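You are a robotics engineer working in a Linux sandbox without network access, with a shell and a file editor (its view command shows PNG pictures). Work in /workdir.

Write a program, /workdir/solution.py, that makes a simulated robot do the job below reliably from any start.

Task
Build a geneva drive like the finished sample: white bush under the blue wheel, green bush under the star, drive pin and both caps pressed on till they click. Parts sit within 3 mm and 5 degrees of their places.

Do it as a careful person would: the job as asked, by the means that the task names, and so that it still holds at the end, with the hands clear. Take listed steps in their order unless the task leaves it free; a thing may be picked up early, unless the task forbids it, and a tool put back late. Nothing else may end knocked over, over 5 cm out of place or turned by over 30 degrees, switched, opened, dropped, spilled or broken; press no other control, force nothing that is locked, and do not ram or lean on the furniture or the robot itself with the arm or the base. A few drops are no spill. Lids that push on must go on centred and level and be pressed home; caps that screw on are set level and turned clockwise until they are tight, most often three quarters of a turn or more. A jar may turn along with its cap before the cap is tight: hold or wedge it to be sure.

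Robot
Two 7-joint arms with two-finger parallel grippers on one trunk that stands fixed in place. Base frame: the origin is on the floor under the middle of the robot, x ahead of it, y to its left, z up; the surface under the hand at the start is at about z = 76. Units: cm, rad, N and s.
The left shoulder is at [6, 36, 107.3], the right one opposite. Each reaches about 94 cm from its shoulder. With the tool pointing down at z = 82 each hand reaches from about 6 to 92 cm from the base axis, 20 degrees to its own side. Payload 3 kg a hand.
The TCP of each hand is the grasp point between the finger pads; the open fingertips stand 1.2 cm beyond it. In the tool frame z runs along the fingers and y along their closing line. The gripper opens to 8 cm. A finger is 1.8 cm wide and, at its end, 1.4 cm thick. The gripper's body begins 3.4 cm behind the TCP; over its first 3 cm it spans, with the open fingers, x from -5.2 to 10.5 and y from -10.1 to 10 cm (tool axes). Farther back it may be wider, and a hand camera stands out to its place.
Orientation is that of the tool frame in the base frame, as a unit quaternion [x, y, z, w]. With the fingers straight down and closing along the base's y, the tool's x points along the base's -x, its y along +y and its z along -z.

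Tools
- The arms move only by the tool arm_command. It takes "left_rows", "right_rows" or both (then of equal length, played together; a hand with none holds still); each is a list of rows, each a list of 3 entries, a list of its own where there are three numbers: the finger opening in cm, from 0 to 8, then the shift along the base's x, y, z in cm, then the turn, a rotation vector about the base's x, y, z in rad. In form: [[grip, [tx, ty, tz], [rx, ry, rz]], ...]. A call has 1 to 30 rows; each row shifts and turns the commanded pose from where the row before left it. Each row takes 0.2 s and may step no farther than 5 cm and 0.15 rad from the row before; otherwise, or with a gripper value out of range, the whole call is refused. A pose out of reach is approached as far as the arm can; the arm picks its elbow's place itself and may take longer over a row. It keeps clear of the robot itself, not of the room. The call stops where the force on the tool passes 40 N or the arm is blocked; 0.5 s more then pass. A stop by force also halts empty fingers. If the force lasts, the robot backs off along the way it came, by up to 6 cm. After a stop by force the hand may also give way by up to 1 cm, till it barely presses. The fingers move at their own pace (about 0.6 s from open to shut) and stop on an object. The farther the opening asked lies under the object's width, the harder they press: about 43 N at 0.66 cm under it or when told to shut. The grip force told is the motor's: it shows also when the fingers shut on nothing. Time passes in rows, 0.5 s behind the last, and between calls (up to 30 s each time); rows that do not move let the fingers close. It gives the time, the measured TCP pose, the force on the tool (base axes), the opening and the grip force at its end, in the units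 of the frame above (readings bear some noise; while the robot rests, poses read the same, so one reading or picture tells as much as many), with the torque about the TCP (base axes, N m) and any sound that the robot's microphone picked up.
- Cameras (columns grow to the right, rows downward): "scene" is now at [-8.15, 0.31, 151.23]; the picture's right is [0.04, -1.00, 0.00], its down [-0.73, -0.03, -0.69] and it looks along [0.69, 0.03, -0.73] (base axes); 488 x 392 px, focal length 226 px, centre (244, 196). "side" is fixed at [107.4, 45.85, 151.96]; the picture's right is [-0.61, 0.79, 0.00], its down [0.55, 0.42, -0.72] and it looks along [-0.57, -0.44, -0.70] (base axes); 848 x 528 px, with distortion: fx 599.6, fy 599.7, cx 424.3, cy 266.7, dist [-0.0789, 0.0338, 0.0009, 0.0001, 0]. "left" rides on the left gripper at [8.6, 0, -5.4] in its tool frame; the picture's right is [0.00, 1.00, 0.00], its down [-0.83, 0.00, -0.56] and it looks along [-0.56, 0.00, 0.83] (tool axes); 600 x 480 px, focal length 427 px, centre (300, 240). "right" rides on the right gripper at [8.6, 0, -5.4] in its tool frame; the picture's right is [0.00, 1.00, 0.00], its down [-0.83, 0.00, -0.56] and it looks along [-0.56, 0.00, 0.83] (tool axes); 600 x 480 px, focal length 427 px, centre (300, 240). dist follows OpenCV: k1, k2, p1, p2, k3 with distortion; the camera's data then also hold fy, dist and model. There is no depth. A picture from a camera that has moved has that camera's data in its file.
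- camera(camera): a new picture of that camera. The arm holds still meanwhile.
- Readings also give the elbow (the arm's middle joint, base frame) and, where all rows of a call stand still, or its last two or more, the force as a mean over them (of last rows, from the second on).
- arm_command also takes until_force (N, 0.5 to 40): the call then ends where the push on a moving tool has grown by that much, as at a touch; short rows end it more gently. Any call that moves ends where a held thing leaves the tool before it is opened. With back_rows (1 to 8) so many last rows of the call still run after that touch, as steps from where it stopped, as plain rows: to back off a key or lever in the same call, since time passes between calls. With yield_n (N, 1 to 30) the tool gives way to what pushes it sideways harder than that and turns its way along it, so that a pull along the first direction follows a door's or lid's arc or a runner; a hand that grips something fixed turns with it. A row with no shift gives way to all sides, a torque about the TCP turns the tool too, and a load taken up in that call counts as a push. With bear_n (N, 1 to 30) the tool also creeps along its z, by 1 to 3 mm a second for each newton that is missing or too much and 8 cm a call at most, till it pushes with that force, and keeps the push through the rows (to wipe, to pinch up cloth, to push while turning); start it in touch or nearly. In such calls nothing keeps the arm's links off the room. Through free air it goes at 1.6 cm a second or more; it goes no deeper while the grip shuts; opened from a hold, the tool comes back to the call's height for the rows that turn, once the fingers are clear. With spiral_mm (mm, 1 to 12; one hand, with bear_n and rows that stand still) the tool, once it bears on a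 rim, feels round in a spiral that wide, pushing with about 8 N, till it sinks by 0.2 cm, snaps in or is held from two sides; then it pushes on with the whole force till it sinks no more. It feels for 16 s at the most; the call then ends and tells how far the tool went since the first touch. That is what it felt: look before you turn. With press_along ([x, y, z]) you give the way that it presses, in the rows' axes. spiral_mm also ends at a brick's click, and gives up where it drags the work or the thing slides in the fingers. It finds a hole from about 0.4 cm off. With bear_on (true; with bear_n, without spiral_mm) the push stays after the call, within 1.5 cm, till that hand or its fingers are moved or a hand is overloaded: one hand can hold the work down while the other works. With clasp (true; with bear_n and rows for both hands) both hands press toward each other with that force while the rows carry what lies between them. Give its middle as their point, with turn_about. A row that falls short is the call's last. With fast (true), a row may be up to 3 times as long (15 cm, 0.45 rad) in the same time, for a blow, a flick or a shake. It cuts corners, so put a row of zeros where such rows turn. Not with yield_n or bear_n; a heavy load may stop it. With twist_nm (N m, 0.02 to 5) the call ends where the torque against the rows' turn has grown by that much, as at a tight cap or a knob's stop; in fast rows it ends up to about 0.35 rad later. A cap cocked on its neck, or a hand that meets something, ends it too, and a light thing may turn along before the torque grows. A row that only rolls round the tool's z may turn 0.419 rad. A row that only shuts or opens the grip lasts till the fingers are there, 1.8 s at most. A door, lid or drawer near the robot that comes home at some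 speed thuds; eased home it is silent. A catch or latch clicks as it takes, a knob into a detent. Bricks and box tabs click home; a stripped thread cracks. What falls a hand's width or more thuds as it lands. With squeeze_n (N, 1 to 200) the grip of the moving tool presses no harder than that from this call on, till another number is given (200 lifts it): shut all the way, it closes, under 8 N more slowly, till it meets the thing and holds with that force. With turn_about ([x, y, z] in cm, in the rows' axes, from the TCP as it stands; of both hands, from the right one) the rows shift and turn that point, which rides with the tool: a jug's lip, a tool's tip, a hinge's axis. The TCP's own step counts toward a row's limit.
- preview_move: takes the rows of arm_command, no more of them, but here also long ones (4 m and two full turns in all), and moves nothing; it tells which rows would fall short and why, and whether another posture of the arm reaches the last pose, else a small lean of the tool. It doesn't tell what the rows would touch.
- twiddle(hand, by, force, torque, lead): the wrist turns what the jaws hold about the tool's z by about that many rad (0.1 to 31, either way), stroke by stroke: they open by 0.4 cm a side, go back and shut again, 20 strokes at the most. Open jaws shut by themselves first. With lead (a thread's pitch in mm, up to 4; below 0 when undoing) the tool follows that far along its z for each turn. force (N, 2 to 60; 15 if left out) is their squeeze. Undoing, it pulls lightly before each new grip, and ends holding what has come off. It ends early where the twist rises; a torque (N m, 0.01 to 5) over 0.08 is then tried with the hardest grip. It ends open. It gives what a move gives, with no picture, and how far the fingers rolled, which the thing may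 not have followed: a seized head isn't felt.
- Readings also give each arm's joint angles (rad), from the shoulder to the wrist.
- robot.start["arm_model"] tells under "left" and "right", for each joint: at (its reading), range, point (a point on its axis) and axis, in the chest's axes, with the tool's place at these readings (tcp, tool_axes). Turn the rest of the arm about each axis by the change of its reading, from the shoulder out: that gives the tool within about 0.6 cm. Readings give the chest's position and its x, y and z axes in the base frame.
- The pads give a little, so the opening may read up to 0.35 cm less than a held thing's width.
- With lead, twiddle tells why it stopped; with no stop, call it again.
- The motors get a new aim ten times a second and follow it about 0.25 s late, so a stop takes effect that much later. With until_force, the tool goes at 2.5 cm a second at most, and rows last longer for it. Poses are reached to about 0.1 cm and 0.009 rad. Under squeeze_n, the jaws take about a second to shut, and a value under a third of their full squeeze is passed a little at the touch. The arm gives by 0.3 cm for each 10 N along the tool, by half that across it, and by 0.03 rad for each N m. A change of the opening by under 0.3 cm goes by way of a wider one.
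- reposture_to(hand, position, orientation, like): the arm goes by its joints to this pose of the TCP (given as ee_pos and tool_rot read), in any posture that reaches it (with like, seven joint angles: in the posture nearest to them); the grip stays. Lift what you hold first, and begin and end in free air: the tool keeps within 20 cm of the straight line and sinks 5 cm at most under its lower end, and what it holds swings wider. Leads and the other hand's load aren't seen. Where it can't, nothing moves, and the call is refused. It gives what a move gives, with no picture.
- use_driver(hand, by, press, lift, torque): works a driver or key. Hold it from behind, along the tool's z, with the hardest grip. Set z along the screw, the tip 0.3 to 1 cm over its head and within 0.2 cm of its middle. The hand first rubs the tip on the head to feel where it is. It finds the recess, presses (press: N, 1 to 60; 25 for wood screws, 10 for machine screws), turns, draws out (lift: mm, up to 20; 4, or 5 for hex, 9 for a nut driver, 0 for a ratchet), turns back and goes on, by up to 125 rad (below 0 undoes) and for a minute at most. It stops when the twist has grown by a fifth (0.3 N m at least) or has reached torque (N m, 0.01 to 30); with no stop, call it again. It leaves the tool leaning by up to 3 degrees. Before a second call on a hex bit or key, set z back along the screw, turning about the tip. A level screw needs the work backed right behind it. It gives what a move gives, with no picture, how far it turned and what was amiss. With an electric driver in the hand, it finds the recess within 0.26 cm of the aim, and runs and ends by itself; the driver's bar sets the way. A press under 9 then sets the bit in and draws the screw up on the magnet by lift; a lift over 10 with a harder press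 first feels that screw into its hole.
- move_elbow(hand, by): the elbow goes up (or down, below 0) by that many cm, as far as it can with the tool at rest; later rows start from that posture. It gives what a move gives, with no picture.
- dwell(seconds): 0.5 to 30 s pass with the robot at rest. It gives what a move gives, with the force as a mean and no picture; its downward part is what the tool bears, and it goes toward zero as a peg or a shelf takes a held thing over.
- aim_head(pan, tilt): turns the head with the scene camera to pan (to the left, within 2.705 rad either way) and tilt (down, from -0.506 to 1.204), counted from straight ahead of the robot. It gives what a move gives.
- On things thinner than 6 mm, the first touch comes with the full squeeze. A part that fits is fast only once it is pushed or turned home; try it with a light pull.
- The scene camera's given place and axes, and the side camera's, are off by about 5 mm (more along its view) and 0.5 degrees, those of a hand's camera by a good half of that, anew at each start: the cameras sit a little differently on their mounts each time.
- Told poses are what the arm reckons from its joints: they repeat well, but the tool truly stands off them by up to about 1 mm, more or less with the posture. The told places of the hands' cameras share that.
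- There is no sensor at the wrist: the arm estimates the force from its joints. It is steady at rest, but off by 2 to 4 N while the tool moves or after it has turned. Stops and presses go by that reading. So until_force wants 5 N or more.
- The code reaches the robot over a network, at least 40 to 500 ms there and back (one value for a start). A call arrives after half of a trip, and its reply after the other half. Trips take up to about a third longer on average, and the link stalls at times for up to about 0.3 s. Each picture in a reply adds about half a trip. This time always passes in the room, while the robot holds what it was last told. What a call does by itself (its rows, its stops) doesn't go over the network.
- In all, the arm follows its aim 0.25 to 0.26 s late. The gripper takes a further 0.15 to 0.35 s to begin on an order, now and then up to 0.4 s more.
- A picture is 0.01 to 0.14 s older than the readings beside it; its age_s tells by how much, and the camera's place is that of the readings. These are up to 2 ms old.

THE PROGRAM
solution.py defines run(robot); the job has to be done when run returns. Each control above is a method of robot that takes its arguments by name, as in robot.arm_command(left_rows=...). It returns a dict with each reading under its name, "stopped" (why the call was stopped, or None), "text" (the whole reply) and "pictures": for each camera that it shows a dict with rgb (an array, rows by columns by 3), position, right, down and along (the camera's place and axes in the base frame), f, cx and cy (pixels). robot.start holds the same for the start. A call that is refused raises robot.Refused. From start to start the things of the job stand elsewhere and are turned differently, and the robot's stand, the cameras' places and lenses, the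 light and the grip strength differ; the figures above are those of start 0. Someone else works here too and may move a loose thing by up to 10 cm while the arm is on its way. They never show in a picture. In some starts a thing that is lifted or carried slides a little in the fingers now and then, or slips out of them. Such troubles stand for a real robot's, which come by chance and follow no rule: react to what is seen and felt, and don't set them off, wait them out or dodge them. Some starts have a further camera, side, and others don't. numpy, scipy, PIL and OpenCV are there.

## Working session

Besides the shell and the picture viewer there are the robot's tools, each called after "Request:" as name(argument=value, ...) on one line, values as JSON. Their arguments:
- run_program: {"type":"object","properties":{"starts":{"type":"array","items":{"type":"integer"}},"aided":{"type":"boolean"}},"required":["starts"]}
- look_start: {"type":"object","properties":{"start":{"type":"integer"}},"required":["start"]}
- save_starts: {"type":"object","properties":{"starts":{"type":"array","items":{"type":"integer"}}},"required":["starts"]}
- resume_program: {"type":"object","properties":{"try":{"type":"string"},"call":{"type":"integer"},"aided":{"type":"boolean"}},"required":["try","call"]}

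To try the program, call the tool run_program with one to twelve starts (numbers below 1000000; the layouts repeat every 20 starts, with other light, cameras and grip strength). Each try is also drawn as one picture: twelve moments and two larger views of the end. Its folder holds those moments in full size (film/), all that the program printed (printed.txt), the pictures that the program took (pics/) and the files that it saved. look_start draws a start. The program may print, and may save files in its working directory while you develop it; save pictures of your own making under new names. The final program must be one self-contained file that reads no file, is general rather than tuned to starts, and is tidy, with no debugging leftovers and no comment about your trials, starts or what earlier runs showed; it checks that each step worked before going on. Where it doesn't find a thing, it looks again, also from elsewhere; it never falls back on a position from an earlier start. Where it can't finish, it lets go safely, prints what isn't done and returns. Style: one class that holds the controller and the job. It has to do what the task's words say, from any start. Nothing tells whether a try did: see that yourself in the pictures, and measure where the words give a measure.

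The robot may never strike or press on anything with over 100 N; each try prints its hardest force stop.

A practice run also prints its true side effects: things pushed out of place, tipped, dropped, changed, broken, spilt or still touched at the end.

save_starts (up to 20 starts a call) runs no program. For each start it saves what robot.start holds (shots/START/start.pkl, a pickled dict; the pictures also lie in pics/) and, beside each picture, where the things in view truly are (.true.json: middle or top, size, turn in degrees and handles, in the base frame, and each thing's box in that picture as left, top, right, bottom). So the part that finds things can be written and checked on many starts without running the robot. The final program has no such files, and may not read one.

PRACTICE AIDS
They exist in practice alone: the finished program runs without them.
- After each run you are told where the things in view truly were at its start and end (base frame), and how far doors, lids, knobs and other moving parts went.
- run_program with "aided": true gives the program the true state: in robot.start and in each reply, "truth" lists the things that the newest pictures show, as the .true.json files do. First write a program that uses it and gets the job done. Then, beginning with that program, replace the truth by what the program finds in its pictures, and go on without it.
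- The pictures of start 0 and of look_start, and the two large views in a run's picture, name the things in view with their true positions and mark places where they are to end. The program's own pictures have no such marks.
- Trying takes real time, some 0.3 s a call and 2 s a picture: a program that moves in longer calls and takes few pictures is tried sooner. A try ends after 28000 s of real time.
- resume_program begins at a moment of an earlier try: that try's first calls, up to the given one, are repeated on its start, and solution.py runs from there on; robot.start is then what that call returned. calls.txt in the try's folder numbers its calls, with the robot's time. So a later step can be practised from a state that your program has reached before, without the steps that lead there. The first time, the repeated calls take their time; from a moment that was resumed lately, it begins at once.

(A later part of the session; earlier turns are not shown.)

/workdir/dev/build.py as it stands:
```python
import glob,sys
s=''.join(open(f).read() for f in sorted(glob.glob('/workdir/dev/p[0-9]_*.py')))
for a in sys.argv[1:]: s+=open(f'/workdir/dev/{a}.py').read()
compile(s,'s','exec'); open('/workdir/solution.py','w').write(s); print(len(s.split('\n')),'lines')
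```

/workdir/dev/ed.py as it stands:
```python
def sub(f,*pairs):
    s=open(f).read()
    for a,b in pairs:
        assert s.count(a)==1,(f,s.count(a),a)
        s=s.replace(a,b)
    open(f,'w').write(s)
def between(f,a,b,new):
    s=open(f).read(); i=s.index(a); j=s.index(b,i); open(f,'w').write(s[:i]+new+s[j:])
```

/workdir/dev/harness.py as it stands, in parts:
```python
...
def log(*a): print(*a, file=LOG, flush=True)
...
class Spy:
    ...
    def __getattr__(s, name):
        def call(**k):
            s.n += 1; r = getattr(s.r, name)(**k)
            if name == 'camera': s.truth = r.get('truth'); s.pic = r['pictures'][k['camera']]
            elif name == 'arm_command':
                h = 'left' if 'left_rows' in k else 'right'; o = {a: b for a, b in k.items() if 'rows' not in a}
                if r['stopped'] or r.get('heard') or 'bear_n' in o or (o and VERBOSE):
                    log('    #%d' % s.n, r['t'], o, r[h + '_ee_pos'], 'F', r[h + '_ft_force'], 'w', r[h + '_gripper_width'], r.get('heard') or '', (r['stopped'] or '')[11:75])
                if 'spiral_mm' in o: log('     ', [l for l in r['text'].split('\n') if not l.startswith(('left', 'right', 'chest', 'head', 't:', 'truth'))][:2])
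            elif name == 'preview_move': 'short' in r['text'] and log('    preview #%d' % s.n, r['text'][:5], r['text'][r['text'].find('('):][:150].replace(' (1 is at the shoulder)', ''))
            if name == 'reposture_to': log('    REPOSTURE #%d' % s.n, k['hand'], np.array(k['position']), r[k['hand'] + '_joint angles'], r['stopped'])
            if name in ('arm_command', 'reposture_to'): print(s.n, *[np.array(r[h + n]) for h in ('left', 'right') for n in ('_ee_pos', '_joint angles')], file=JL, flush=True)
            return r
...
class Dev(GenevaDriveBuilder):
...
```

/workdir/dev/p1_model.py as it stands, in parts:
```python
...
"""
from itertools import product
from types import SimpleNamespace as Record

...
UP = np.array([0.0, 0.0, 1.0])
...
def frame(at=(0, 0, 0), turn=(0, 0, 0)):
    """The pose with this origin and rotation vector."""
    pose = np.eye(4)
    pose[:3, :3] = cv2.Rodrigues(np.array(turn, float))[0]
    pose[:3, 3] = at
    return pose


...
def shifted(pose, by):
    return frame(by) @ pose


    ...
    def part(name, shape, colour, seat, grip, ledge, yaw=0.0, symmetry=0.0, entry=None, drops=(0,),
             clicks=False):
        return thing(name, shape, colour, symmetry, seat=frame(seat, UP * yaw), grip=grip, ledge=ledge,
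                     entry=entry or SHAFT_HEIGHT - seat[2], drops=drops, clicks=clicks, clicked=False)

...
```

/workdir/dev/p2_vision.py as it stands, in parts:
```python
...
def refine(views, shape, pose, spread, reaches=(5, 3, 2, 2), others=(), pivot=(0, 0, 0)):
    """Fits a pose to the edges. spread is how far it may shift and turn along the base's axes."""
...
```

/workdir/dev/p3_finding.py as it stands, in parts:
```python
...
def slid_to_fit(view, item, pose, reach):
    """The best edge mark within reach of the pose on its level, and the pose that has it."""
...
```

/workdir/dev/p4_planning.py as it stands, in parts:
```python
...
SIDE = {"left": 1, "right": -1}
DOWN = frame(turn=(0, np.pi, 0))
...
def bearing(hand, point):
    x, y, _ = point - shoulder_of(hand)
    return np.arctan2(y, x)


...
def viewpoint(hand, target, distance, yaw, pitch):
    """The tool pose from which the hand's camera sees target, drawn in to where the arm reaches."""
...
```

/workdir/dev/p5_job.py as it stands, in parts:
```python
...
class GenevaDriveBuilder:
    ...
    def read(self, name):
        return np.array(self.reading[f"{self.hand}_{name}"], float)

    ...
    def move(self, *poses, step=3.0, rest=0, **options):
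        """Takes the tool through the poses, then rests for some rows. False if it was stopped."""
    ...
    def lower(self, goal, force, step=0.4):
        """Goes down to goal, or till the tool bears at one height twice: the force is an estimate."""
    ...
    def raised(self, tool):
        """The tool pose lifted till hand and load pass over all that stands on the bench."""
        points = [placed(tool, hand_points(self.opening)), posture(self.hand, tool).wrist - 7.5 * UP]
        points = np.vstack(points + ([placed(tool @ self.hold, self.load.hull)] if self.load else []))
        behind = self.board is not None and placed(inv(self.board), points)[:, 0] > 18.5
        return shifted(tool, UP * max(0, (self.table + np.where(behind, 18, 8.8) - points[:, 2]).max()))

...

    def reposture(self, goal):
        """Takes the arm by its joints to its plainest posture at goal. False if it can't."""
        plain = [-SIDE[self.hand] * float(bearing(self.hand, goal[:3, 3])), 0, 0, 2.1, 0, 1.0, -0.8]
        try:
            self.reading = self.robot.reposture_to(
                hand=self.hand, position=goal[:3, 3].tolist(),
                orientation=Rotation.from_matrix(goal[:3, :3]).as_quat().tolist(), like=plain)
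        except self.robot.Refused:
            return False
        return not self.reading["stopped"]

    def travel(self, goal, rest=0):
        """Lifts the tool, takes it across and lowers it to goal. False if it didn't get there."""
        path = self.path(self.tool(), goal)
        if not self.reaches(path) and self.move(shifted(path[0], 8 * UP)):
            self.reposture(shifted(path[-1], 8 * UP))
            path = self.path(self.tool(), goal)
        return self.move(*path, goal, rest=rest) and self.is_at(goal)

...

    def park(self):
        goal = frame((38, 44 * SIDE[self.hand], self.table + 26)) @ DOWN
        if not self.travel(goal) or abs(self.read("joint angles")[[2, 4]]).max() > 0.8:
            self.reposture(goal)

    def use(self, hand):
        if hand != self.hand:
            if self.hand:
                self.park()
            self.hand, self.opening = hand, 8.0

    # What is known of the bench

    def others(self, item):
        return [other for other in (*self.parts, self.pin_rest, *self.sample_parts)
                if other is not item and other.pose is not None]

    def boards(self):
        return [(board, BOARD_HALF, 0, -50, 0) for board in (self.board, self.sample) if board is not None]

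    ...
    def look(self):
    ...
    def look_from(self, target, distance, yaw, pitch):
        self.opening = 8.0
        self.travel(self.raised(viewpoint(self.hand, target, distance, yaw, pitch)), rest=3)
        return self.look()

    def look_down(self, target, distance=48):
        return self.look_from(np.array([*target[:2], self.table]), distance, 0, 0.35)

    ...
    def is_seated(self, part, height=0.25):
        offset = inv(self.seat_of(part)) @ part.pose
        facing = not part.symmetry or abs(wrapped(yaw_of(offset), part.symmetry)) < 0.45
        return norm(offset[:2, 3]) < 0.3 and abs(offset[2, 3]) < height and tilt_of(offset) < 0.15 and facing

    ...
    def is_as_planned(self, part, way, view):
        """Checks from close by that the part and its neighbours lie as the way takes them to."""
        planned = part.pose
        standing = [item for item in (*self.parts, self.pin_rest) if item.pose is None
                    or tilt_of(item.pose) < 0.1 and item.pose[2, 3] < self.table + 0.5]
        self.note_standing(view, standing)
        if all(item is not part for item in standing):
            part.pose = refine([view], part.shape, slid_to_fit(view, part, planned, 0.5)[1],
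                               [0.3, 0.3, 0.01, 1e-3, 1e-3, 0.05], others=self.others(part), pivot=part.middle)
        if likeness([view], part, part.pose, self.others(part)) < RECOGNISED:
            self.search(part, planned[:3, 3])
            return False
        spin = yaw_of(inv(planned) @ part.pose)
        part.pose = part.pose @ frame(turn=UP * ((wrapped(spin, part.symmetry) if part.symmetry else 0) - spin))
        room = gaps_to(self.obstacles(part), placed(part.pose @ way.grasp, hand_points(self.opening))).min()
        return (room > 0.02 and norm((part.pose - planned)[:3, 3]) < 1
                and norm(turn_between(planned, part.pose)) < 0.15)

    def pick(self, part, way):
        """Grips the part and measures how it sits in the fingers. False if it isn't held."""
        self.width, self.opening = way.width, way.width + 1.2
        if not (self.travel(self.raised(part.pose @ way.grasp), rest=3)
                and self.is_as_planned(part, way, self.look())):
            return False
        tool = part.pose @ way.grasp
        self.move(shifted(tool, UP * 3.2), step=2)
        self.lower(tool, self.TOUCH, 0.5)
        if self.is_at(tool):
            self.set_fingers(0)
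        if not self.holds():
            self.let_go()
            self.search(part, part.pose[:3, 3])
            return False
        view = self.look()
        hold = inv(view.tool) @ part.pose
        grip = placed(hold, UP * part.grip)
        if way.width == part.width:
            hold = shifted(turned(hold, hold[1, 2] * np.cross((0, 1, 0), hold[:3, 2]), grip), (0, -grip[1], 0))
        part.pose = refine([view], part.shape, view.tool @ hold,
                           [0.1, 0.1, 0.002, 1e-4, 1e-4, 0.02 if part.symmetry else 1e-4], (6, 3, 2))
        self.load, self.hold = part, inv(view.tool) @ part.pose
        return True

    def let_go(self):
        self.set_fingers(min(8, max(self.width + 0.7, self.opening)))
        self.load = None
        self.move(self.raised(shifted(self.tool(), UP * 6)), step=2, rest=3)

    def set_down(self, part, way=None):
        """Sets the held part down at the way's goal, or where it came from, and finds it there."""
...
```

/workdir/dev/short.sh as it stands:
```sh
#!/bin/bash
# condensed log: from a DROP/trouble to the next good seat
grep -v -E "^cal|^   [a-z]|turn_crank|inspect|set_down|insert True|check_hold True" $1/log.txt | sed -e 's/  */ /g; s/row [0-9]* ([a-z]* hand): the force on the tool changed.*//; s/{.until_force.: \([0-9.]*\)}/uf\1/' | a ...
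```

```bash
cd /workdir/dev; python - <<'E'
from ed import *
f='p5_job.py'
between(f,'    def park(','    # What is known','''    def raise_elbow(self):
        """Brings the elbow back up, as it drifts to one side in the course of many moves."""
        if abs(self.read("joint angles")[2]) > 0.6:
            with suppress(self.robot.Refused):
                self.reading = self.robot.move_elbow(hand=self.hand, by=20)

    def park(self):
        self.travel(frame((42, 46 * SIDE[self.hand], self.table + 27)) @ DOWN)

    def use(self, hand):
        if hand != self.hand:
            if self.hand:
                self.park()
            self.hand, self.opening = hand, 8.0

''')
sub('p1_model.py',("from itertools import product\n","from contextlib import suppress\nfrom itertools import product\n"))
between(f,'    def reposture(','    def travel(','''    def reposture(self, goal):
        """Takes the arm by its joints to its plainest posture at goal, if it can go there."""
        plain = [-SIDE[self.hand] * float(bearing(self.hand, goal[:3, 3])), 0, 0, 2.1, 0, 1.0, -0.8]
        with suppress(self.robot.Refused):
            self.reading = self.robot.reposture_to(
                hand=self.hand, position=goal[:3, 3].tolist(),
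                orientation=Rotation.from_matrix(goal[:3, :3]).as_quat().tolist(), like=plain)

''')
sub(f,('''        self.opening = 8.0
        self.travel(self.raised(viewpoint(self.hand, target, distance, yaw, pitch)), rest=3)
        return self.look()
''','''        self.opening = 8.0
        self.travel(self.raised(viewpoint(self.hand, target, distance, yaw, pitch)), rest=3)
        view = self.look()
        self.raise_elbow()
        return view
'''),
('''        self.move(self.raised(shifted(self.tool(), UP * 6)), step=2, rest=3)
''','''        self.move(self.raised(shifted(self.tool(), UP * 6)), step=2, rest=3)
        self.raise_elbow()
'''),
('''            part.pose = refine([view], part.shape, slid_to_fit(view, part, planned, 0.5)[1],
                               [0.3, 0.3, 0.01, 1e-3, 1e-3, 0.05], others=self.others(part), pivot=part.middle)
''','''            part.pose = refine([view], part.shape, slid_to_fit(view, part, planned, 0.2)[1],
                               [0.3, 0.3, 0.01, 1e-3, 1e-3, 0.05], others=self.others(part), pivot=part.middle)
'''),
('''        if not (self.travel(self.raised(part.pose @ way.grasp), rest=3)
                and self.is_as_planned(part, way, self.look())):
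            return False
        tool = part.pose @ way.grasp
        self.move(shifted(tool, UP * 3.2), step=2)
''','''        if not (self.travel(self.raised(part.pose @ way.grasp), rest=3)
                and self.is_as_planned(part, way, self.look())
                and self.move(shifted(part.pose @ way.grasp, UP * 3.5), step=2, rest=3)
                and self.is_as_planned(part, way, self.look())):
            return False
        tool = part.pose @ way.grasp
        self.move(shifted(tool, UP * 2.8))
'''),
("abs(offset[2, 3]) < height","-0.5 < offset[2, 3] < height"))
sub('harness.py',("if name in ('arm_command', 'reposture_to'):","if name == 'move_elbow': print('elbow', r['stopped'], file=JL)\n            if name in ('arm_command', 'reposture_to', 'move_elbow'):"))
E
cat > x5.py <<'E'

# ---- tests of push_home, the crank's correction and a shoved board
ONCE = set()
def once(k):
    new = k not in ONCE; ONCE.add(k); return new
_ins = Dev.insert
def _insert(s, part, seat, drop):
    if part.clicks and once(part.name):
        s.lower(shifted(seat @ inv(s.hold), UP * (part.entry + 0.4)), 11, 0.7); s.move(shifted(seat @ inv(s.hold), UP * (part.entry - 0.35)), step=0.25); log('DROP half way', part.name); return True
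    return _ins(s, part, seat, drop)
Dev.insert = _insert
_fit = Dev.fit
def _fit5(s, part):
    if part is s.star and once('shove'):
        s.use('right'); s.opening = 0; t = s.board @ frame((-4, -13.5, 0.3)) @ DOWN; s.travel(t); s.move(shifted(t, (0, 3, 0)), step=0.5); s.move(t); s.move(shifted(t, 8 * UP)); log('DROP shoved')
    _fit(s, part)
    if part is s.parts[-1] and once('crank'):
        s.use('left'); s.opening = 0; t = shifted(s.pin.pose, (-3, 0, 0)); t = frame(t[:3, 3] + 4 * UP) @ DOWN; s.travel(t); s.move(shifted(t, (2.3, 0, 0)), step=0.3); s.move(t); s.move(shifted(t, 8 * UP)); log('DROP cranked')
Dev.fit = _fit5
E
python build.py harness x5
```

```text
1494 lines
```

Request:
run_program(starts=[22,27], aided=true)

```text
start 22: the program ran to its end; ended at 588 s after 341 calls; force stops 0; side effects: none; picture: runs/010_start22/film.png
truly, at the start (base frame, cm): short bush middle [52.0, 1.9, 76.5], turned 149.0 degrees; long bush middle [45.9, 0.8, 77.0], turned 76.0 degrees; drive wheel middle [53.4, -20.0, 77.5], turned 34.0 degrees; star wheel middle [67.6, -16.4, 77.0], turned 92.0 degrees; drive pin middle [57.0, 22.8, 78.2], turned -93.0 degrees; shaft cap middle [52.0, 7.4, 76.7], turned -15.0 degrees; shaft cap middle [68.8, 16.6, 76.7], turned -11.0 degrees; finished geneva sample middle [65.5, 42.0, 79.8], turned -90.0 degrees; pin rest middle [71.0, 22.0, 76.7], turned -90.0 degrees; geneva drive board middle [65.0, 2.0, 79.5], turned -90.0 degrees; brake lever middle [86.0, 33.6, 90.0], turned to 0.0 degrees (shut 0.0, open -35.0)
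truly, at the end (base frame, cm): short bush middle [66.1, 8.1, 78.6], turned 146.0 degrees; long bush middle [66.0, 1.1, 79.1], turned 65.0 degrees; drive wheel middle [66.1, 8.1, 80.5], turned 88.0 degrees; star wheel middle [66.0, 1.1, 81.0], turned 88.0 degrees; drive pin middle [66.3, 11.6, 81.4], turned -130.0 degrees; shaft cap middle [66.2, 8.1, 82.9], turned -26.0 degrees; shaft cap middle [66.0, 1.1, 82.9], turned 29.0 degrees; finished geneva sample middle [65.5, 42.0, 79.8], turned -90.0 degrees
truly, parts that move: brake lever turns from 0 (shut) to -35 (open) degrees: 0 at the start, 0 to 0 on the way, 0 at the end

start 27: the program ran to its end; ended at 611 s after 350 calls; force stops 0; side effects: none; picture: runs/010_start27/film.png
truly, at the start (base frame, cm): short bush middle [45.0, -0.9, 76.5], turned -177.0 degrees; long bush middle [57.8, 14.8, 77.0], turned -24.0 degrees; drive wheel middle [49.5, -28.9, 77.5], turned 138.0 degrees; star wheel middle [70.9, -29.7, 77.0], turned -87.0 degrees; drive pin middle [52.9, 5.7, 78.2], turned -17.0 degrees; shaft cap middle [66.2, 11.7, 76.7], turned -77.0 degrees; shaft cap middle [50.8, -7.8, 76.7], turned 94.0 degrees; brake lever middle [86.0, 23.6, 90.0], turned to 0.0 degrees (shut 0.0, open -35.0); pin rest middle [71.0, 12.0, 76.7], turned -90.0 degrees; finished geneva sample middle [65.5, 32.0, 79.8], turned -90.0 degrees; geneva drive board middle [65.0, -8.0, 79.5], turned -90.0 degrees
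truly, at the end (base frame, cm): short bush middle [66.1, -1.9, 78.6], turned 156.0 degrees; long bush middle [65.9, -8.9, 79.1], turned -16.0 degrees; drive wheel middle [66.1, -1.9, 80.5], turned 87.0 degrees; star wheel middle [65.9, -8.9, 81.0], turned -92.0 degrees; drive pin middle [66.2, 1.5, 81.4], turned -47.0 degrees; shaft cap middle [65.9, -8.9, 82.9], turned -101.0 degrees; shaft cap middle [66.1, -1.9, 83.0], turned 102.0 degrees; finished geneva sample middle [65.5, 32.0, 79.8], turned -90.0 degrees
truly, parts that move: brake lever turns from 0 (shut) to -35 (open) degrees: 0 at the start, 0 to 0 on the way, 0 at the end
```

```bash
cd /workdir/runs; ../dev/short.sh 010_start27 130 | grep -v way_to_seat; echo; ../dev/short.sh 010_start22 130 | grep -v way_to_seat | awk '/DROP half/{p=1} p' | head -24;  grep -B1 -A1 elbow 010_start27/joints.txt | head -8 | cut -c1-170; grep -c elbow 010_start27/joints.txt
```

```text
DROP shoved
 #128 t194 r pick True [ 70.79 -29.77 76.06] t0 y3.5 err [-0.11 -0.08 0.01] tt0 yerr 0.5 hold [0. 0. 0.72] w 2.10 f 30 L [0.1, 0.8
 #134 201.5 uf11 [65.95, -10.52, 85.21] F [-0.4, 1.6, 2.2] w 2.1 
 #135 202.8 uf14 [65.88, -10.53, 85.14] F [1.0, -0.2, -2.0] w 2.1 
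 #136 204.2 uf14 [65.93, -10.52, 85.13] F [-1.0, -0.7, -2.4] w 2.1 
 #137 221.4 {'spiral_mm': 4, 'bear_n': 11, 'press_along': [0, 0, -1]} [65.99, -10.29, 85.14] F [-0.5, 2.4, 9.0] w 2.1 
 ['the right tool went since the first touch: [0.02, 0.24, 0.03]']
 #137 t221 r insert False off [0.17 0.3 2.85] L []
 #143 226.8 uf11 [65.93, -10.56, 85.16] F [-0.2, -0.5, 0.0] w 2.1 
 #144 228.1 uf14 [66.0, -10.52, 85.15] F [0.3, -0.9, -1.6] w 2.1 
 #145 229.4 uf14 [65.91, -10.55, 85.15] F [-0.4, 1.4, 0.4] w 2.1 
 #146 246.6 {'spiral_mm': 4, 'bear_n': 11, 'press_along': [0, 0, -1]} [65.74, -10.51, 85.15] F [0.2, -0.7, 6.7] w 2.1 
 ['the right tool went since the first touch: [-0.16, -0.01, -0.01]']
 #146 t247 r insert False off [-0.09 0.06 2.9 ] L []
 #163 t274 r search [ 70.84 -29.78 76.07] t0 y3.7 err [ 0.04 -0.08 0.02] tt0 yerr -0.3 L [0.89, 0.89]
 #176 t299 r measure_wheel [66.15 -1.98 79.11] t0 y88.6 err [ 0.05 -0.08 0.06] tt0 yerr -0.4 L []
 #176 t299 r follow_board [65.21 -6.45 78.07] t0 y-1.7 L []
 #186 t318 r pick True [ 70.83 -29.8 76.06] t0 y3.7 err [ 0.03 -0.01 0.01] tt0 yerr -0.3 hold [-0.03 -0.01 0.77] w 2.10 f 31 L [0.
 #195 t331 r find_on_seat 0.03 [65.93 -8.97 80.15] t0 y-1.7 err [ 0.03 -0.07 0.1 ] tt0 yerr 0.3 off [-0.01 0. 0.03] L [0.87]
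DROP half way drive pin
 #213 t354 r find_on_seat 0.1 [66.28 1.55 79.78] t0 y-1.7 err [-0.02 0.05 -0.02] tt1 off [ 0.01 -0.01 0.51] L [0.65]
 #245 t410 r push_home [66.58 1.52 79.16] t0 y-1.7 err [ 0.08 0.02 -0.04] tt2 L []
 #255 t429 r pick True [50.77 -7.93 76.06] t0 y0.0 err [-0.03 -0.13 -0.01] tt0 hold [ 0.01 -0. 0.61] w 1.71 f 31 L [0.27, 0.88]
DROP half way wheel's cap
 #263 t439 r find_on_seat 0.05 [66.16 -1.96 82.18] t0 y-1.7 err [ 0.06 -0.06 -0.09] tt0 off [-0. -0. 0.05] L [0.93]
 #271 t451 r push_home [66.16 -1.96 82.19] t0 y-1.7 err [ 0.06 -0.06 -0.08] tt0 L []
 #283 t470 l pick True [66.13 11.69 76.06] t0 y0.1 err [-0.07 -0.01 -0.01] tt1 hold [0.03 0.01 0.6 ] w 1.71 f 31 L [0.14, 0.86]
DROP half way star's cap
 #291 t481 l find_on_seat 0.05 [65.94 -8.96 82.17] t0 y-1.7 err [ 0.04 -0.06 -0.1 ] tt0 off [-0.01 -0.01 0.04] L [0.84]
 #301 t504 r push_home [65.94 -8.96 82.08] t0 y-1.7 err [ 0.04 -0.06 -0.09] tt0 L []
DROP cranked
 #321 t538 l measure_wheel [66.18 -1.95 79.09] t0 y64.3 err [-0.02 -0.05 0.04] tt0 yerr 0.3 L []
 #321 t538 l follow_board [65.22 -6.45 78.07] t0 y-1.7 L []
 #321 t538 l find_on_seat 0.04 [66.16 -1.97 79.07] t0 y64.2 err [-0.04 -0.07 0.02] tt0 yerr 0.2 off [ 0.01 0.01 -0.05] L [0.8]

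DROP half way drive pin
 #217 t358 l find_on_seat 0.01 [66.19 11.68 79.88] t0 y-1.4 err [-0.11 0.08 0.08] tt1 off [0. 0. 0.69] L [0.81]
 #236 t394 l push_home [66.24 11.66 79.3 ] t0 y-1.3 err [-0.16 0.06 0.1 ] tt1 L []
 #246 t405 l pick True [51.83 7.45 75.99] t0 y0.1 err [-0.16 0.06 -0.08] tt0 hold [ 0.1 -0. 0.69] w 1.68 f 30 L [0.12, 0.92]
DROP half way wheel's cap
 #254 t415 l find_on_seat 0.02 [66.13 8.17 82.12] t0 y-1.3 err [-0.07 0.07 -0.15] tt0 off [0.01 0.01 0.07] L [0.89]
 #265 t438 r push_home [66.12 8.16 82.01] t0 y-1.3 err [-0.08 0.06 -0.16] tt0 L []
 #277 t458 l pick True [68.75 16.7 75.99] t0 y-0.0 err [-0.05 0.1 -0.08] tt0 hold [0.02 0. 0.66] w 1.72 f 31 L [0.28, 0.86]
DROP half way star's cap
 #285 t468 l find_on_seat 0.03 [65.95 1.15 82.06] t0 y-1.3 err [-0.05 0.05 -0.21] tt0 off [-0.01 -0.01 0.01] L [0.84]
 #295 t490 r push_home [65.96 1.16 82.01] t0 y-1.3 err [-0.04 0.06 -0.16] tt0 L []
DROP cranked
 #314 t524 l measure_wheel [66.15 8.2 79.01] t0 y68.9 err [-0.05 0.1 -0.04] tt0 yerr -0.1 L []
 #314 t524 l follow_board [65.23 3.69 77.99] t0 y-1.3 L []
 #314 t524 l find_on_seat 0.04 [66.14 8.18 79. ] t0 y69.0 err [-0.06 0.08 -0.05] tt0 yerr 0.0 off [ 0.01 0.01 -0.04] L [0.8]
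16 [ 41.99  46.01 102.97] [-0.06 -0.5  -0.21  2.67 -0.12  0.96 -0.17] [ 66.16 -11.04  90.23] [-0.14  0.6   0.61  1.79 -0.43  0.89 -1.28]
elbow None
18 [ 41.99  46.01 102.97] [-0.06 -0.5  -0.21  2.67 -0.12  0.96 -0.17] [ 66.17 -11.04  90.26] [-0.07  0.58  0.53  1.8  -0.36  0.87 -1.32]
20 [ 41.99  46.01 102.97] [-0.06 -0.5  -0.21  2.67 -0.12  0.96 -0.17] [68.74 -7.43 91.06] [-0.17  0.75  0.74  1.6  -0.57  1.01 -2.59]
elbow None
22 [ 41.99  46.03 102.97] [-0.06 -0.5  -0.21  2.67 -0.12  0.96 -0.17] [68.69 -7.41 91.02] [ 0.05  0.65  0.45  1.62 -0.33  0.94 -2.72]
--
45 [68.42 -9.51 90.91] [ 0.24  1.04  0.7   1.06 -0.63  1.24 -2.67] [ 42.   -45.98 103.01] [-0.13 -0.49 -0.13  2.67 -0.08  0.96 -0.21]
5
```

```bash
cd /workdir; ls; ls dev; wc -l dev/p*.py; cat dev/build.py; cat dev/ed.py
```

```text
dev
pics
runs
shots
solution.py
start0
C.pkl
K.pkl
base.py
build.py
data.py
ed.py
g1.py
g2.py
g3.py
g4.py
g5.py
geo.py
harness.py
kl.npy
kr.npy
lib.py
m.png
m2.png
m3.png
mont.py
p1_model.py
p2_vision.py
p3_finding.py
p4_planning.py
p5_job.py
reg1.py
reg2.py
short.sh
skel.py
t1.py
t10.py
t11.py
t2.py
t3.py
t4.py
t5.py
t6.py
t7.py
t8.py
t9.py
x1.py
x2.py
x3.py
x4.py
x5.py
  225 dev/p1_model.py
  222 dev/p2_vision.py
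  226 dev/p3_finding.py
  159 dev/p4_planning.py
  576 dev/p5_job.py
 1408 total
import glob,sys
s=''.join(open(f).read() for f in sorted(glob.glob('/workdir/dev/p[0-9]_*.py')))
for a in sys.argv[1:]: s+=open(f'/workdir/dev/{a}.py').read()
compile(s,'s','exec'); open('/workdir/solution.py','w').write(s); print(len(s.split('\n')),'lines')
def sub(f,*pairs):
    s=open(f).read()
    for a,b in pairs:
        assert s.count(a)==1,(f,s.count(a),a)
        s=s.replace(a,b)
    open(f,'w').write(s)
def between(f,a,b,new):
    s=open(f).read(); i=s.index(a); j=s.index(b,i); open(f,'w').write(s[:i]+new+s[j:])
```

```bash
cd /workdir/dev; cat p1_model.py p2_vision.py
```

```text
"""Builds the geneva drive: bushes, wheels, drive pin and caps, each found and checked by sight.

Lengths are in cm and angles in rad. A pose is a 4 x 4 matrix; a part's own frame has its origin
in the middle of its underside and z up its axis.
"""
from contextlib import suppress
from itertools import product
from types import SimpleNamespace as Record

import cv2
import numpy as np
from numpy.linalg import inv, norm
from scipy.spatial.transform import Rotation

# ---------------------------------------------------------------------------------- geometry

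UP = np.array([0.0, 0.0, 1.0])
TURN = 2 * np.pi


def frame(at=(0, 0, 0), turn=(0, 0, 0)):
    """The pose with this origin and rotation vector."""
    pose = np.eye(4)
    pose[:3, :3] = cv2.Rodrigues(np.array(turn, float))[0]
    pose[:3, 3] = at
    return pose


def placed(pose, points):
    return np.asarray(points, float) @ pose[:3, :3].T + pose[:3, 3]


def shifted(pose, by):
    return frame(by) @ pose


def turned(pose, turn, about):
    return frame(about, turn) @ frame(-np.asarray(about)) @ pose


def turn_between(start, end):
    return Rotation.from_matrix(end[:3, :3] @ start[:3, :3].T).as_rotvec()


def unit(vectors):
    return vectors / np.maximum(norm(vectors, axis=-1, keepdims=True), 1e-9)


def wrapped(angle, period=TURN):
    return (angle + period / 2) % period - period / 2


def tilt_of(pose):
    return np.arccos(np.clip(pose[2, 2], -1, 1))


def levelled(pose):
    """The pose after the shortest turn about its origin that sets its z upright."""
    axis = np.cross(pose[:3, 2], UP)
    return turned(pose, unit(axis if norm(axis) > 1e-6 else pose[:3, 0]) * tilt_of(pose), pose[:3, 3])


def yaw_of(pose):
    level = levelled(pose)
    return np.arctan2(level[1, 0], level[0, 0])


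# ------------------------------------------------------------------------------------ shapes
# An outline is a function that gives the signed distance from it, negative inside. A slab is an
# outline drawn up through levels (height, inset), where the insets hold for the radii in bevel.
# A shape is a list of slabs.

SHAFT_GAP = 7.0
CRANK = 3.5


def disc(radius, bore=-9.0, at=(0, 0)):
    def outline(x, y):
        out = np.hypot(x - at[0], y - at[1])
        return np.maximum(out - radius, bore - out)
    return outline


def rectangle(half_x, half_y, at=(0, 0)):
    return lambda x, y: np.maximum(abs(x - at[0]) - half_x, abs(y - at[1]) - half_y)


def crank_disc(x, y):
    return np.maximum(disc(4.5, 0.4)(x, y), 0.39 - np.hypot(x - CRANK, y))


def locking_disc(x, y):
    return np.maximum(disc(2.5, 0.4)(x, y), 6.2 - np.hypot(x - SHAFT_GAP, y))


def star_plate(x, y):
    out, angle = np.hypot(x, y), abs(wrapped(np.arctan2(y, x), TURN / 6))
    x, y = out * np.cos(angle), out * np.sin(angle)
    slot = np.hypot(np.minimum(x - 3.455, 0), y) - 0.425
    flank = np.hypot(x - SHAFT_GAP * np.cos(TURN / 12), y - SHAFT_GAP / 2) - 2.545
    return np.maximum(np.maximum(out - 6.07, 0.4 - out), -np.minimum(slot, flank))


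def slab(outline, *levels, bevel=(0, 9), rounded=False, spacing=0.15, extent=7.0):
    def outward(xy):
        x, y = xy.T
        return unit(np.c_[outline(x + 0.01, y) - outline(x - 0.01, y),
                          outline(x, y + 0.01) - outline(x, y - 0.01)])

    def bevelled(x, y):
        return (np.hypot(x, y) >= bevel[0]) & (np.hypot(x, y) < bevel[1])

    grid = np.arange(-extent, extent, spacing / 4)
    filled = (outline(*np.meshgrid(grid, grid)) < 0).astype(np.uint8)
    loops = cv2.findContours(filled, cv2.RETR_LIST, cv2.CHAIN_APPROX_NONE)[0]
    loops = [grid[loop[::4, 0]] for loop in loops]
    xy = np.vstack(loops)
    xy -= outward(xy) * outline(*xy.T)[:, None]
    ends = np.cumsum([len(loop) for loop in loops])
    following = np.concatenate([np.roll(run, -1) for run in np.split(np.arange(len(xy)), ends[:-1])])
    heights, insets = np.array([(level, 0) if np.isscalar(level) else level for level in levels]).T
    return Record(outline=outline, heights=heights, insets=insets, xy=xy, outward=outward(xy),
                  bevelled=bevelled, creased=bevelled(*xy.T) & (not rounded), following=following,
                  spacing=spacing, radius=norm(xy, axis=1).max())


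def blocked(shape, points, rays):
    """Which of the rays from these points run into the shape."""
    hit = np.zeros(len(points), bool)
    climb = np.where(abs(rays[:, 2]) < 1e-6, 1e-6, rays[:, 2])[:, None]
    for layer in shape:
        span = np.sort((layer.heights[[0, -1]] - points[:, 2:]) / climb, axis=1)
        abreast = -(points * rays)[:, :2].sum(1, keepdims=True) / np.maximum(1 - climb ** 2, 1e-6)
        across = layer.radius / np.sqrt(np.maximum(1 - climb ** 2, 1e-6))
        span = np.maximum(np.clip(span, abreast - across, abreast + across), 0)
        steps = span[:, :1] + np.diff(span) * np.linspace(0.1, 0.98, 12) ** 2
        x, y, z = (points[:, None] + steps[..., None] * rays[:, None]).T
        inset = layer.bevelled(x, y) * np.interp(z, layer.heights, layer.insets)
        inside = layer.outline(x, y) + inset < -0.008
        hit |= (inside & (z > layer.heights[0] + 0.003) & (z < layer.heights[-1] - 0.003)).any(0)
    return hit


def contour(shape, eye):
    """Points and tangents of the edges seen from eye, and which of them lie on the silhouette."""
    points, tangents = [], []
    for layer in shape:
        inward = -layer.outward * layer.bevelled(*layer.xy.T)[:, None]
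        for height, inset in zip(layer.heights, layer.insets):
            sharp = layer.creased | (height in layer.heights[[0, -1]])
            points.append(np.c_[(layer.xy + inset * inward)[sharp], np.full(sharp.sum(), height)])
            tangents.append(np.c_[layer.outward[sharp, ::-1] * [-1, 1], np.zeros(sharp.sum())])
        facing = ((layer.xy - eye[:2]) * layer.outward).sum(1)
        wall = layer.heights[layer.insets == 0]
        heights = np.arange(wall[0] + layer.spacing / 2, wall[-1], layer.spacing)
        for here in np.flatnonzero(facing * facing[layer.following] < 0):
            there = layer.following[here]
            share = facing[here] / (facing[here] - facing[there])
            xy = layer.xy[here] + share * (layer.xy[there] - layer.xy[here])
            xy -= layer.outward[here] * layer.outline(*xy)
            points.append(np.c_[np.tile(xy, (len(heights), 1)), heights])
            tangents.append(np.tile(UP, (len(heights), 1)))
    points, tangents = np.vstack(points), np.vstack(tangents)
    rays = unit(eye - points)
    seen = ~blocked(shape, points, rays)
    return points[seen], tangents[seen], ~blocked(shape, points[seen], -rays[seen])


def bush(height):
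    return [slab(disc(1.1, 0.4), (0, 0.06), 0.06, height - 0.06, (height, 0.06))]


WHITE_BUSH, GREEN_BUSH = bush(1.0), bush(2.0)
DRIVE_WHEEL = [slab(crank_disc, 0, 0.7, (0.8, 0.1), bevel=(2.9, 4.1)),
               slab(locking_disc, 0.8, 1.75, (1.9, 0.15), bevel=(2.3, 3), spacing=0.3),
               slab(disc(0.8, 0.4), 1.9, 2.86, (2.9, 0.04), bevel=(0.6, 2))]
STAR_WHEEL = [slab(star_plate, 0, 0.8, spacing=0.3),
              slab(disc(1.1, 0.4), 0.8, 1.84, (1.9, 0.06), bevel=(0.6, 2))]
DRIVE_PIN = [slab(disc(0.38), (0, 0.08), 0.1, 2.0),
             slab(disc(0.84), (2.0, 0.14), 2.16, 4.25, (4.4, 0.14))]
SHAFT_CAP = [slab(disc(0.42), 0), slab(disc(0.89), 0.05, 1.38, (1.46, 0.07), rounded=True)]
PIN_REST = [slab(disc(1.9, 0.42), 0, 1.34, (1.4, 0.06))]

# The board's frame lies in the middle of its top, with the label toward -x.
BOARD_HALF, BOARD_THICKNESS, SHAFT_HEIGHT = (8.0, 11.0), 2.0, 5.0
WHEEL_SHAFT, STAR_SHAFT = (0.8, 4.5), (0.8, -2.5)
LABEL = rectangle(0.615, 4.742, (-7.122, 0))
BOARD_TOP = [slab(rectangle(*BOARD_HALF), 0, spacing=0.6, extent=12),
             slab(LABEL, 0.055, spacing=0.4, extent=12)]


def thing(name, shape, colour, symmetry=0.0, **details):
    """A loose thing. Its pose is None while it isn't known, and its symmetry 0 if it is round."""
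    painted = [layer for layer in shape if layer.radius > 0.5]
    inner = np.vstack([np.c_[layer.xy - 0.3 * layer.outward, np.full(len(layer.xy), height)]
                       for layer in painted for height in layer.heights[[0, -1]] + [0.3, -0.2]])
    hull = np.vstack([np.c_[layer.xy, np.full(len(layer.xy), height)]
                      for layer in shape for height in layer.heights[[0, -1]]])
    radius, (bottom, top) = painted[0].radius, painted[0].heights[[0, -1]]
    return Record(name=name, shape=shape, colour=colour, symmetry=symmetry, inner=inner, hull=hull,
                  radius=radius, height=shape[-1].heights[-1], middle=UP * (bottom + top) / 2,
                  width=2 * shape[-1].radius, pose=None, fitted=False, **details)


def parts_in_order():
    """The parts with their seats on the board.

    grip is the height on a part that the pads hold, and ledge the one that the fingertips stay
    above. A part engages at entry above its seat, and may be let go at one of drops above it.
    """
    def part(name, shape, colour, seat, grip, ledge, yaw=0.0, symmetry=0.0, entry=None, drops=(0,),
             clicks=False):
        return thing(name, shape, colour, symmetry, seat=frame(seat, UP * yaw), grip=grip, ledge=ledge,
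                     entry=entry or SHAFT_HEIGHT - seat[2], drops=drops, clicks=clicks, clicked=False)

    pin_hole = (WHEEL_SHAFT[0], WHEEL_SHAFT[1] + CRANK)
    slides = (0.2, 0.6, 2.0, 3.5)
    return [
        part("white bush", WHITE_BUSH, "cream", (*WHEEL_SHAFT, 0.05), 0.6, 0.0, drops=slides),
        part("blue wheel", DRIVE_WHEEL, "blue", (*WHEEL_SHAFT, 1.05), 2.45, 1.9, TURN / 4, TURN),
        part("green bush", GREEN_BUSH, "green", (*STAR_SHAFT, 0.05), 1.2, 0.55, drops=slides),
        part("star", STAR_WHEEL, "orange", (*STAR_SHAFT, 2.05), 1.45, 0.8, symmetry=TURN / 6),
        part("drive pin", DRIVE_PIN, "red", (*pin_hole, 1.2), 3.4, 2.2, entry=0.7, clicks=True),
        part("wheel's cap", SHAFT_CAP, "yellow", (*WHEEL_SHAFT, 4.06), 0.8, 0.05, clicks=True),
        part("star's cap", SHAFT_CAP, "yellow", (*STAR_SHAFT, 4.06), 0.8, 0.05, clicks=True)]


# ------------------------------------------------------------------------------------ vision
# A view is a hand camera's picture with the tool's pose and the camera's mount on the tool.

HUES = {"blue": (226, 16), "green": (135, 28), "orange": (13, 9), "red": (-1, 9), "yellow": (46, 9)}


def blurred(image, sigma):
    return cv2.GaussianBlur(image.astype(np.float32), (0, 0), sigma)


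def edge_field(tone, least):
    """The edges' doubled directions, of length 1 where they are clear, and the picture's grain."""
    gx, gy = (cv2.Sobel(tone, -1, *order, scale=1 / 8) for order in ((1, 0), (0, 1)))
    xx, xy, yy = (gx * gx).mean(2), (gx * gy).mean(2), (gy * gy).mean(2)
    grain = max(least, 3 * float(np.sqrt(np.median(xx + yy))))
    return np.dstack([xx - yy, 2 * xy]) / (xx + yy + grain ** 2)[..., None], grain


def colour_masks(rgb, scale):
    """A mask for each colour. Cream and slate are a little warmer and cooler than the table."""
    smooth = blurred(rgb, max(1.2, 0.07 * scale))
    pixels = smooth[::4, ::4].reshape(-1, 3)
    grey = pixels[(np.ptp(pixels, axis=1) < 0.3 * pixels.max(1)) & (pixels.max(1) < 250)]
    cast = grey.mean(0) / grey.mean() if len(grey) > 100 else np.ones(3, np.float32)
    hue, saturation, value = cv2.split(cv2.cvtColor(smooth / cast, cv2.COLOR_RGB2HSV))
    masks = {name: (abs(wrapped(hue - middle, 360)) < half)
             & (saturation > (0.15 if name == "green" else 0.3)) for name, (middle, half) in HUES.items()}
    pale = cv2.dilate(saturation, np.ones((5, 5))) < 0.25
    warmth = np.log((smooth[..., 0] + 25) / (smooth[..., 2] + 25))
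    weight, window = pale * (value / 255) ** 4 + np.float32(1e-7), (int(9 * scale),) * 2
    warmth -= cv2.blur(warmth * weight, window) / cv2.blur(weight, window)
    masks.update(cream=pale & (warmth > 0.035), slate=pale & (warmth < -0.02))
    return {name: mask.astype(np.uint8) for name, mask in masks.items()}


def make_view(picture, tool, mount, opening, table):
    rgb = np.ascontiguousarray(picture["rgb"], np.uint8)
    lens = np.array([[picture["f"], 0, picture["cx"]],
                     [0, picture.get("fy", picture["f"]), picture["cy"]], [0, 0, 1.0]])
    if picture.get("dist") is not None:
        rgb = cv2.undistort(rgb, lens, np.asarray(picture["dist"], float))
    view = Record(tool=tool, mount=mount, opening=opening, lens=lens, size=np.array(rgb.shape[1::-1]))
    view.scale = float(picture["f"] / max(11, eye_of(view)[2] - table))
    view.tone = np.log(blurred(rgb, 0.8) + 25)
    view.grain = edge_field(view.tone, 0.012)[1]
    sigma = max(0.8, 0.05 * view.scale)
    view.edge_field = edge_field(np.log(blurred(rgb, sigma) + 25), 0.01 / sigma)[0]
    view.masks = colour_masks(rgb, view.scale)
    return view


def eye_of(view):
    return placed(view.tool, view.mount[:3, 3])


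def pixels_of(view, points, camera=None):
    camera = view.tool @ view.mount if camera is None else camera
    seen = (np.asarray(points) - camera[:3, 3]) @ camera[:3, :3] @ view.lens.T
    return seen[..., :2] / np.maximum(seen[..., 2:], 0.1)


def ray_of(view, pixel):
    return unit((view.tool @ view.mount)[:3, :3] @ inv(view.lens) @ [*pixel, 1])


def point_at(view, pixel, height):
    eye, ray = eye_of(view), ray_of(view, pixel)
    return eye + ray * (height - eye[2]) / min(ray[2], -0.05)


def in_sight(view, points, others=()):
    """Which points lie in the picture, and neither behind a finger nor behind other things."""
    pixels = pixels_of(view, points)
    framed = ((pixels > 3) & (pixels < view.size - 4)).all(-1)
    eye = view.mount[:3, 3]
    way = placed(inv(view.tool), points) - eye
    depth = np.minimum(way[..., :1], -1e-3)
    front, back = (eye + way * np.minimum((x - eye[0]) / depth, 1) for x in (0.9, -0.9))
    covered = ((way[..., 0] < 0.9 - eye[0]) & (front[..., 2] < 1.15)
               & (abs(back[..., 1]) > view.opening / 2 - 0.1)
               & (abs(front[..., 1]) < view.opening / 2 + np.where(front[..., 2] > -0.6, 1.6, 3.0)))
    for other in others:
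        local = placed(inv(other.pose), np.vstack([points, eye_of(view)]))
        covered |= blocked(other.shape, local[:-1], unit(local[-1] - local[:-1]))
    return framed & ~covered


def sample(image, pixels):
    """The image's values at an array (a, b, 2) of pixels."""
    return cv2.remap(image, pixels.astype(np.float32), None, cv2.INTER_LINEAR,
                     borderMode=cv2.BORDER_REPLICATE)


def normals_of(view, points, tangents):
    """The normals of edges in the picture, each as long as a centimetre of its edge looks."""
    along = 100 * (pixels_of(view, points + 0.01 * tangents) - pixels_of(view, points))
    return along[:, ::-1] * [1, -1]


def trace(view, shape, pose, others=()):
    """The shape's visible edge points: in its own frame and in the picture."""
    own, tangents, silhouette = contour(shape, placed(inv(pose), eye_of(view)))
    points = placed(pose, own)
    seen = in_sight(view, points, others)
    normals = normals_of(view, points, tangents @ pose[:3, :3].T)
    weights = np.where(silhouette, 1, 0.4) * norm(normals, axis=1) / norm(normals, axis=1).mean()
    return Record(own=own[seen], pixels=pixels_of(view, points[seen]), normals=unit(normals[seen]),
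                  weights=weights[seen] + 1e-6, share=seen.mean())


def edge_mark(view, edges, shifts=((0, 0),)):
    """For each shift of the edge points, how well the picture shows such edges (-1 to 1)."""
    x, y = edges.normals.T
    field = sample(view.edge_field, edges.pixels + np.array(shifts)[:, None])
    return np.average(field[..., 0] * (x * x - y * y) + field[..., 1] * 2 * x * y, 1, edges.weights)


def nearest_edges(view, pixels, normals, reach):
    """The picture's edges within reach along the normals, and which of them are real."""
    steps = np.arange(-reach - 1, reach + 1.1, 0.5)
    across = pixels[:, None] + steps[:, None] * normals[:, None]
    beside = normals[:, None, ::-1] * [1, -1]
    profile = sum(sample(view.tone, across + side * beside) for side in (-1, 0, 1)) / 3
    slope = norm(profile[:, 2:] - profile[:, :-2], axis=2) / np.sqrt(3)
    before, peak, after, steps = slope[:, :-2], slope[:, 1:-1], slope[:, 2:], steps[2:-2]
    merit = np.sqrt(peak) * (peak >= np.maximum(before, after)) * np.exp(-0.5 * (steps / reach) ** 2)
    best = np.arange(len(pixels)), merit.argmax(1)
    bend = np.minimum(before[best] - 2 * peak[best] + after[best], -1e-9)
    offset = steps[best[1]] + np.clip(0.25 * (before[best] - after[best]) / bend, -0.5, 0.5)
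    return pixels + offset[:, None] * normals, (merit[best] > 0) & (peak[best] > 0.8 * view.grain)


def solve(misfit, guess, weights, spread, scale):
    """Robust least squares on pixel misfits, with the unknowns held toward zero by spread."""
    guess, stiffness = np.array(guess, float), np.diag(1 / np.square(spread))
    for _ in range(3):
        error = misfit(guess)
        slopes = np.array([misfit(guess + step) - error for step in 1e-5 * np.eye(len(guess))]) / 1e-5
        weighted = slopes * weights / (1 + (error / scale) ** 2)
        guess -= np.linalg.solve(weighted @ slopes.T + stiffness, weighted @ error + stiffness @ guess)
    return guess


def refine(views, shape, pose, spread, reaches=(5, 3, 2, 2), others=(), pivot=(0, 0, 0)):
    """Fits a pose to the edges. spread is how far it may shift and turn along the base's axes."""
    about = placed(pose, pivot)

    def moved(change):
        return shifted(turned(pose, change[3:], about), change[:3])

    def misfit(change):
        now = moved(change)
        return np.concatenate([((pixels_of(view, placed(now, own)) - found) * normals).sum(1)
                               for view, own, found, normals in matches])

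    change = np.zeros(6)
    for reach in reaches:
        matches, weights = [], []
        for view in views:
            edges = trace(view, shape, moved(change), others)
            if len(edges.own) > 10:
                found, real = nearest_edges(view, edges.pixels, edges.normals, reach)
                matches.append((view, edges.own[real], found[real], edges.normals[real]))
                weights.append(edges.weights[real] * 60 / max(60, len(real)))
        if matches:
            change = solve(misfit, change, np.concatenate(weights), spread, max(0.7, reach / 3))
    return moved(change)


def finger_edges(opening):
    """Points and tangents on each finger: its tip's edge and the seam between pad and steel."""
    tip = [(0.9, opening / 2 + y, 0.98, 0, 1, 0) for y in np.linspace(0.3, 0.85, 8)]
    seam = [(0.9, opening / 2 + 0.952, z, 0, 0, 1) for z in np.linspace(-0.4, 0.7, 8)]
    edges = np.array(tip + seam)
    return np.hsplit(np.vstack([edges, edges * [1, -1, 1, 1, 1, 1]]), 2)


def calibrate(views, board):
    """Fits one hand camera's mount (in place) and the board's pose to views from all round it.

    Gives the board's pose and the median misfit in pixels.
    """
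    mount = views[0].mount
    nominal = mount.copy()
    spread = [0.4, 0.4, 0.6, 0.01, 0.01, 0.01, 1, 1, 1, 0.002, 0.002, 0.05]

    def unpack(change):
        return nominal @ frame(change[:3], change[3:6]), board @ frame(change[6:9], change[9:])

    def misfit(change):
        new_mount, new_board = unpack(change)
        return np.concatenate([
            ((pixels_of(view, placed(new_board if on_board else view.tool, own), view.tool @ new_mount)
              - found) * normals).sum(1) for view, on_board, own, found, normals in matches])

    def match(view, on_board, own, pixels, normals, reach, weight):
        if len(own):
            found, real = nearest_edges(view, pixels, normals, reach)
            matches.append((view, on_board, own[real], found[real], normals[real]))
            weights.append(np.full(real.sum(), weight))

    change = np.zeros(12)
    for reach in (40, 20, 10, 5, 3, 2, 2):
        matches, weights = [], []
        pose = unpack(change)[1]
        for view in views:
            edges = trace(view, BOARD_TOP if reach <= 5 else BOARD_TOP[:1], pose)
            eye = placed(inv(pose), eye_of(view))
            on_rim = abs(edges.own[:, :2]) > np.array(BOARD_HALF) - 0.01
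            far_side = ((edges.own - eye)[:, :2] * np.sign(edges.own[:, :2]) * on_rim).sum(1) > 0
            use = far_side | (reach <= 5)
            match(view, True, edges.own[use], edges.pixels[use], edges.normals[use], reach, 0.2)
            if reach <= 3:
                own, tangents = finger_edges(view.opening)
                points = placed(view.tool, own)
                normals = unit(normals_of(view, points, tangents @ view.tool[:3, :3].T))
                match(view, False, own, pixels_of(view, points), normals, 2 * reach, 3.0)
        change = solve(misfit, change, np.concatenate(weights), spread, max(1, reach / 3))
        mount[:] = unpack(change)[0]
    return levelled(unpack(change)[1]), np.median(abs(misfit(change)))
```

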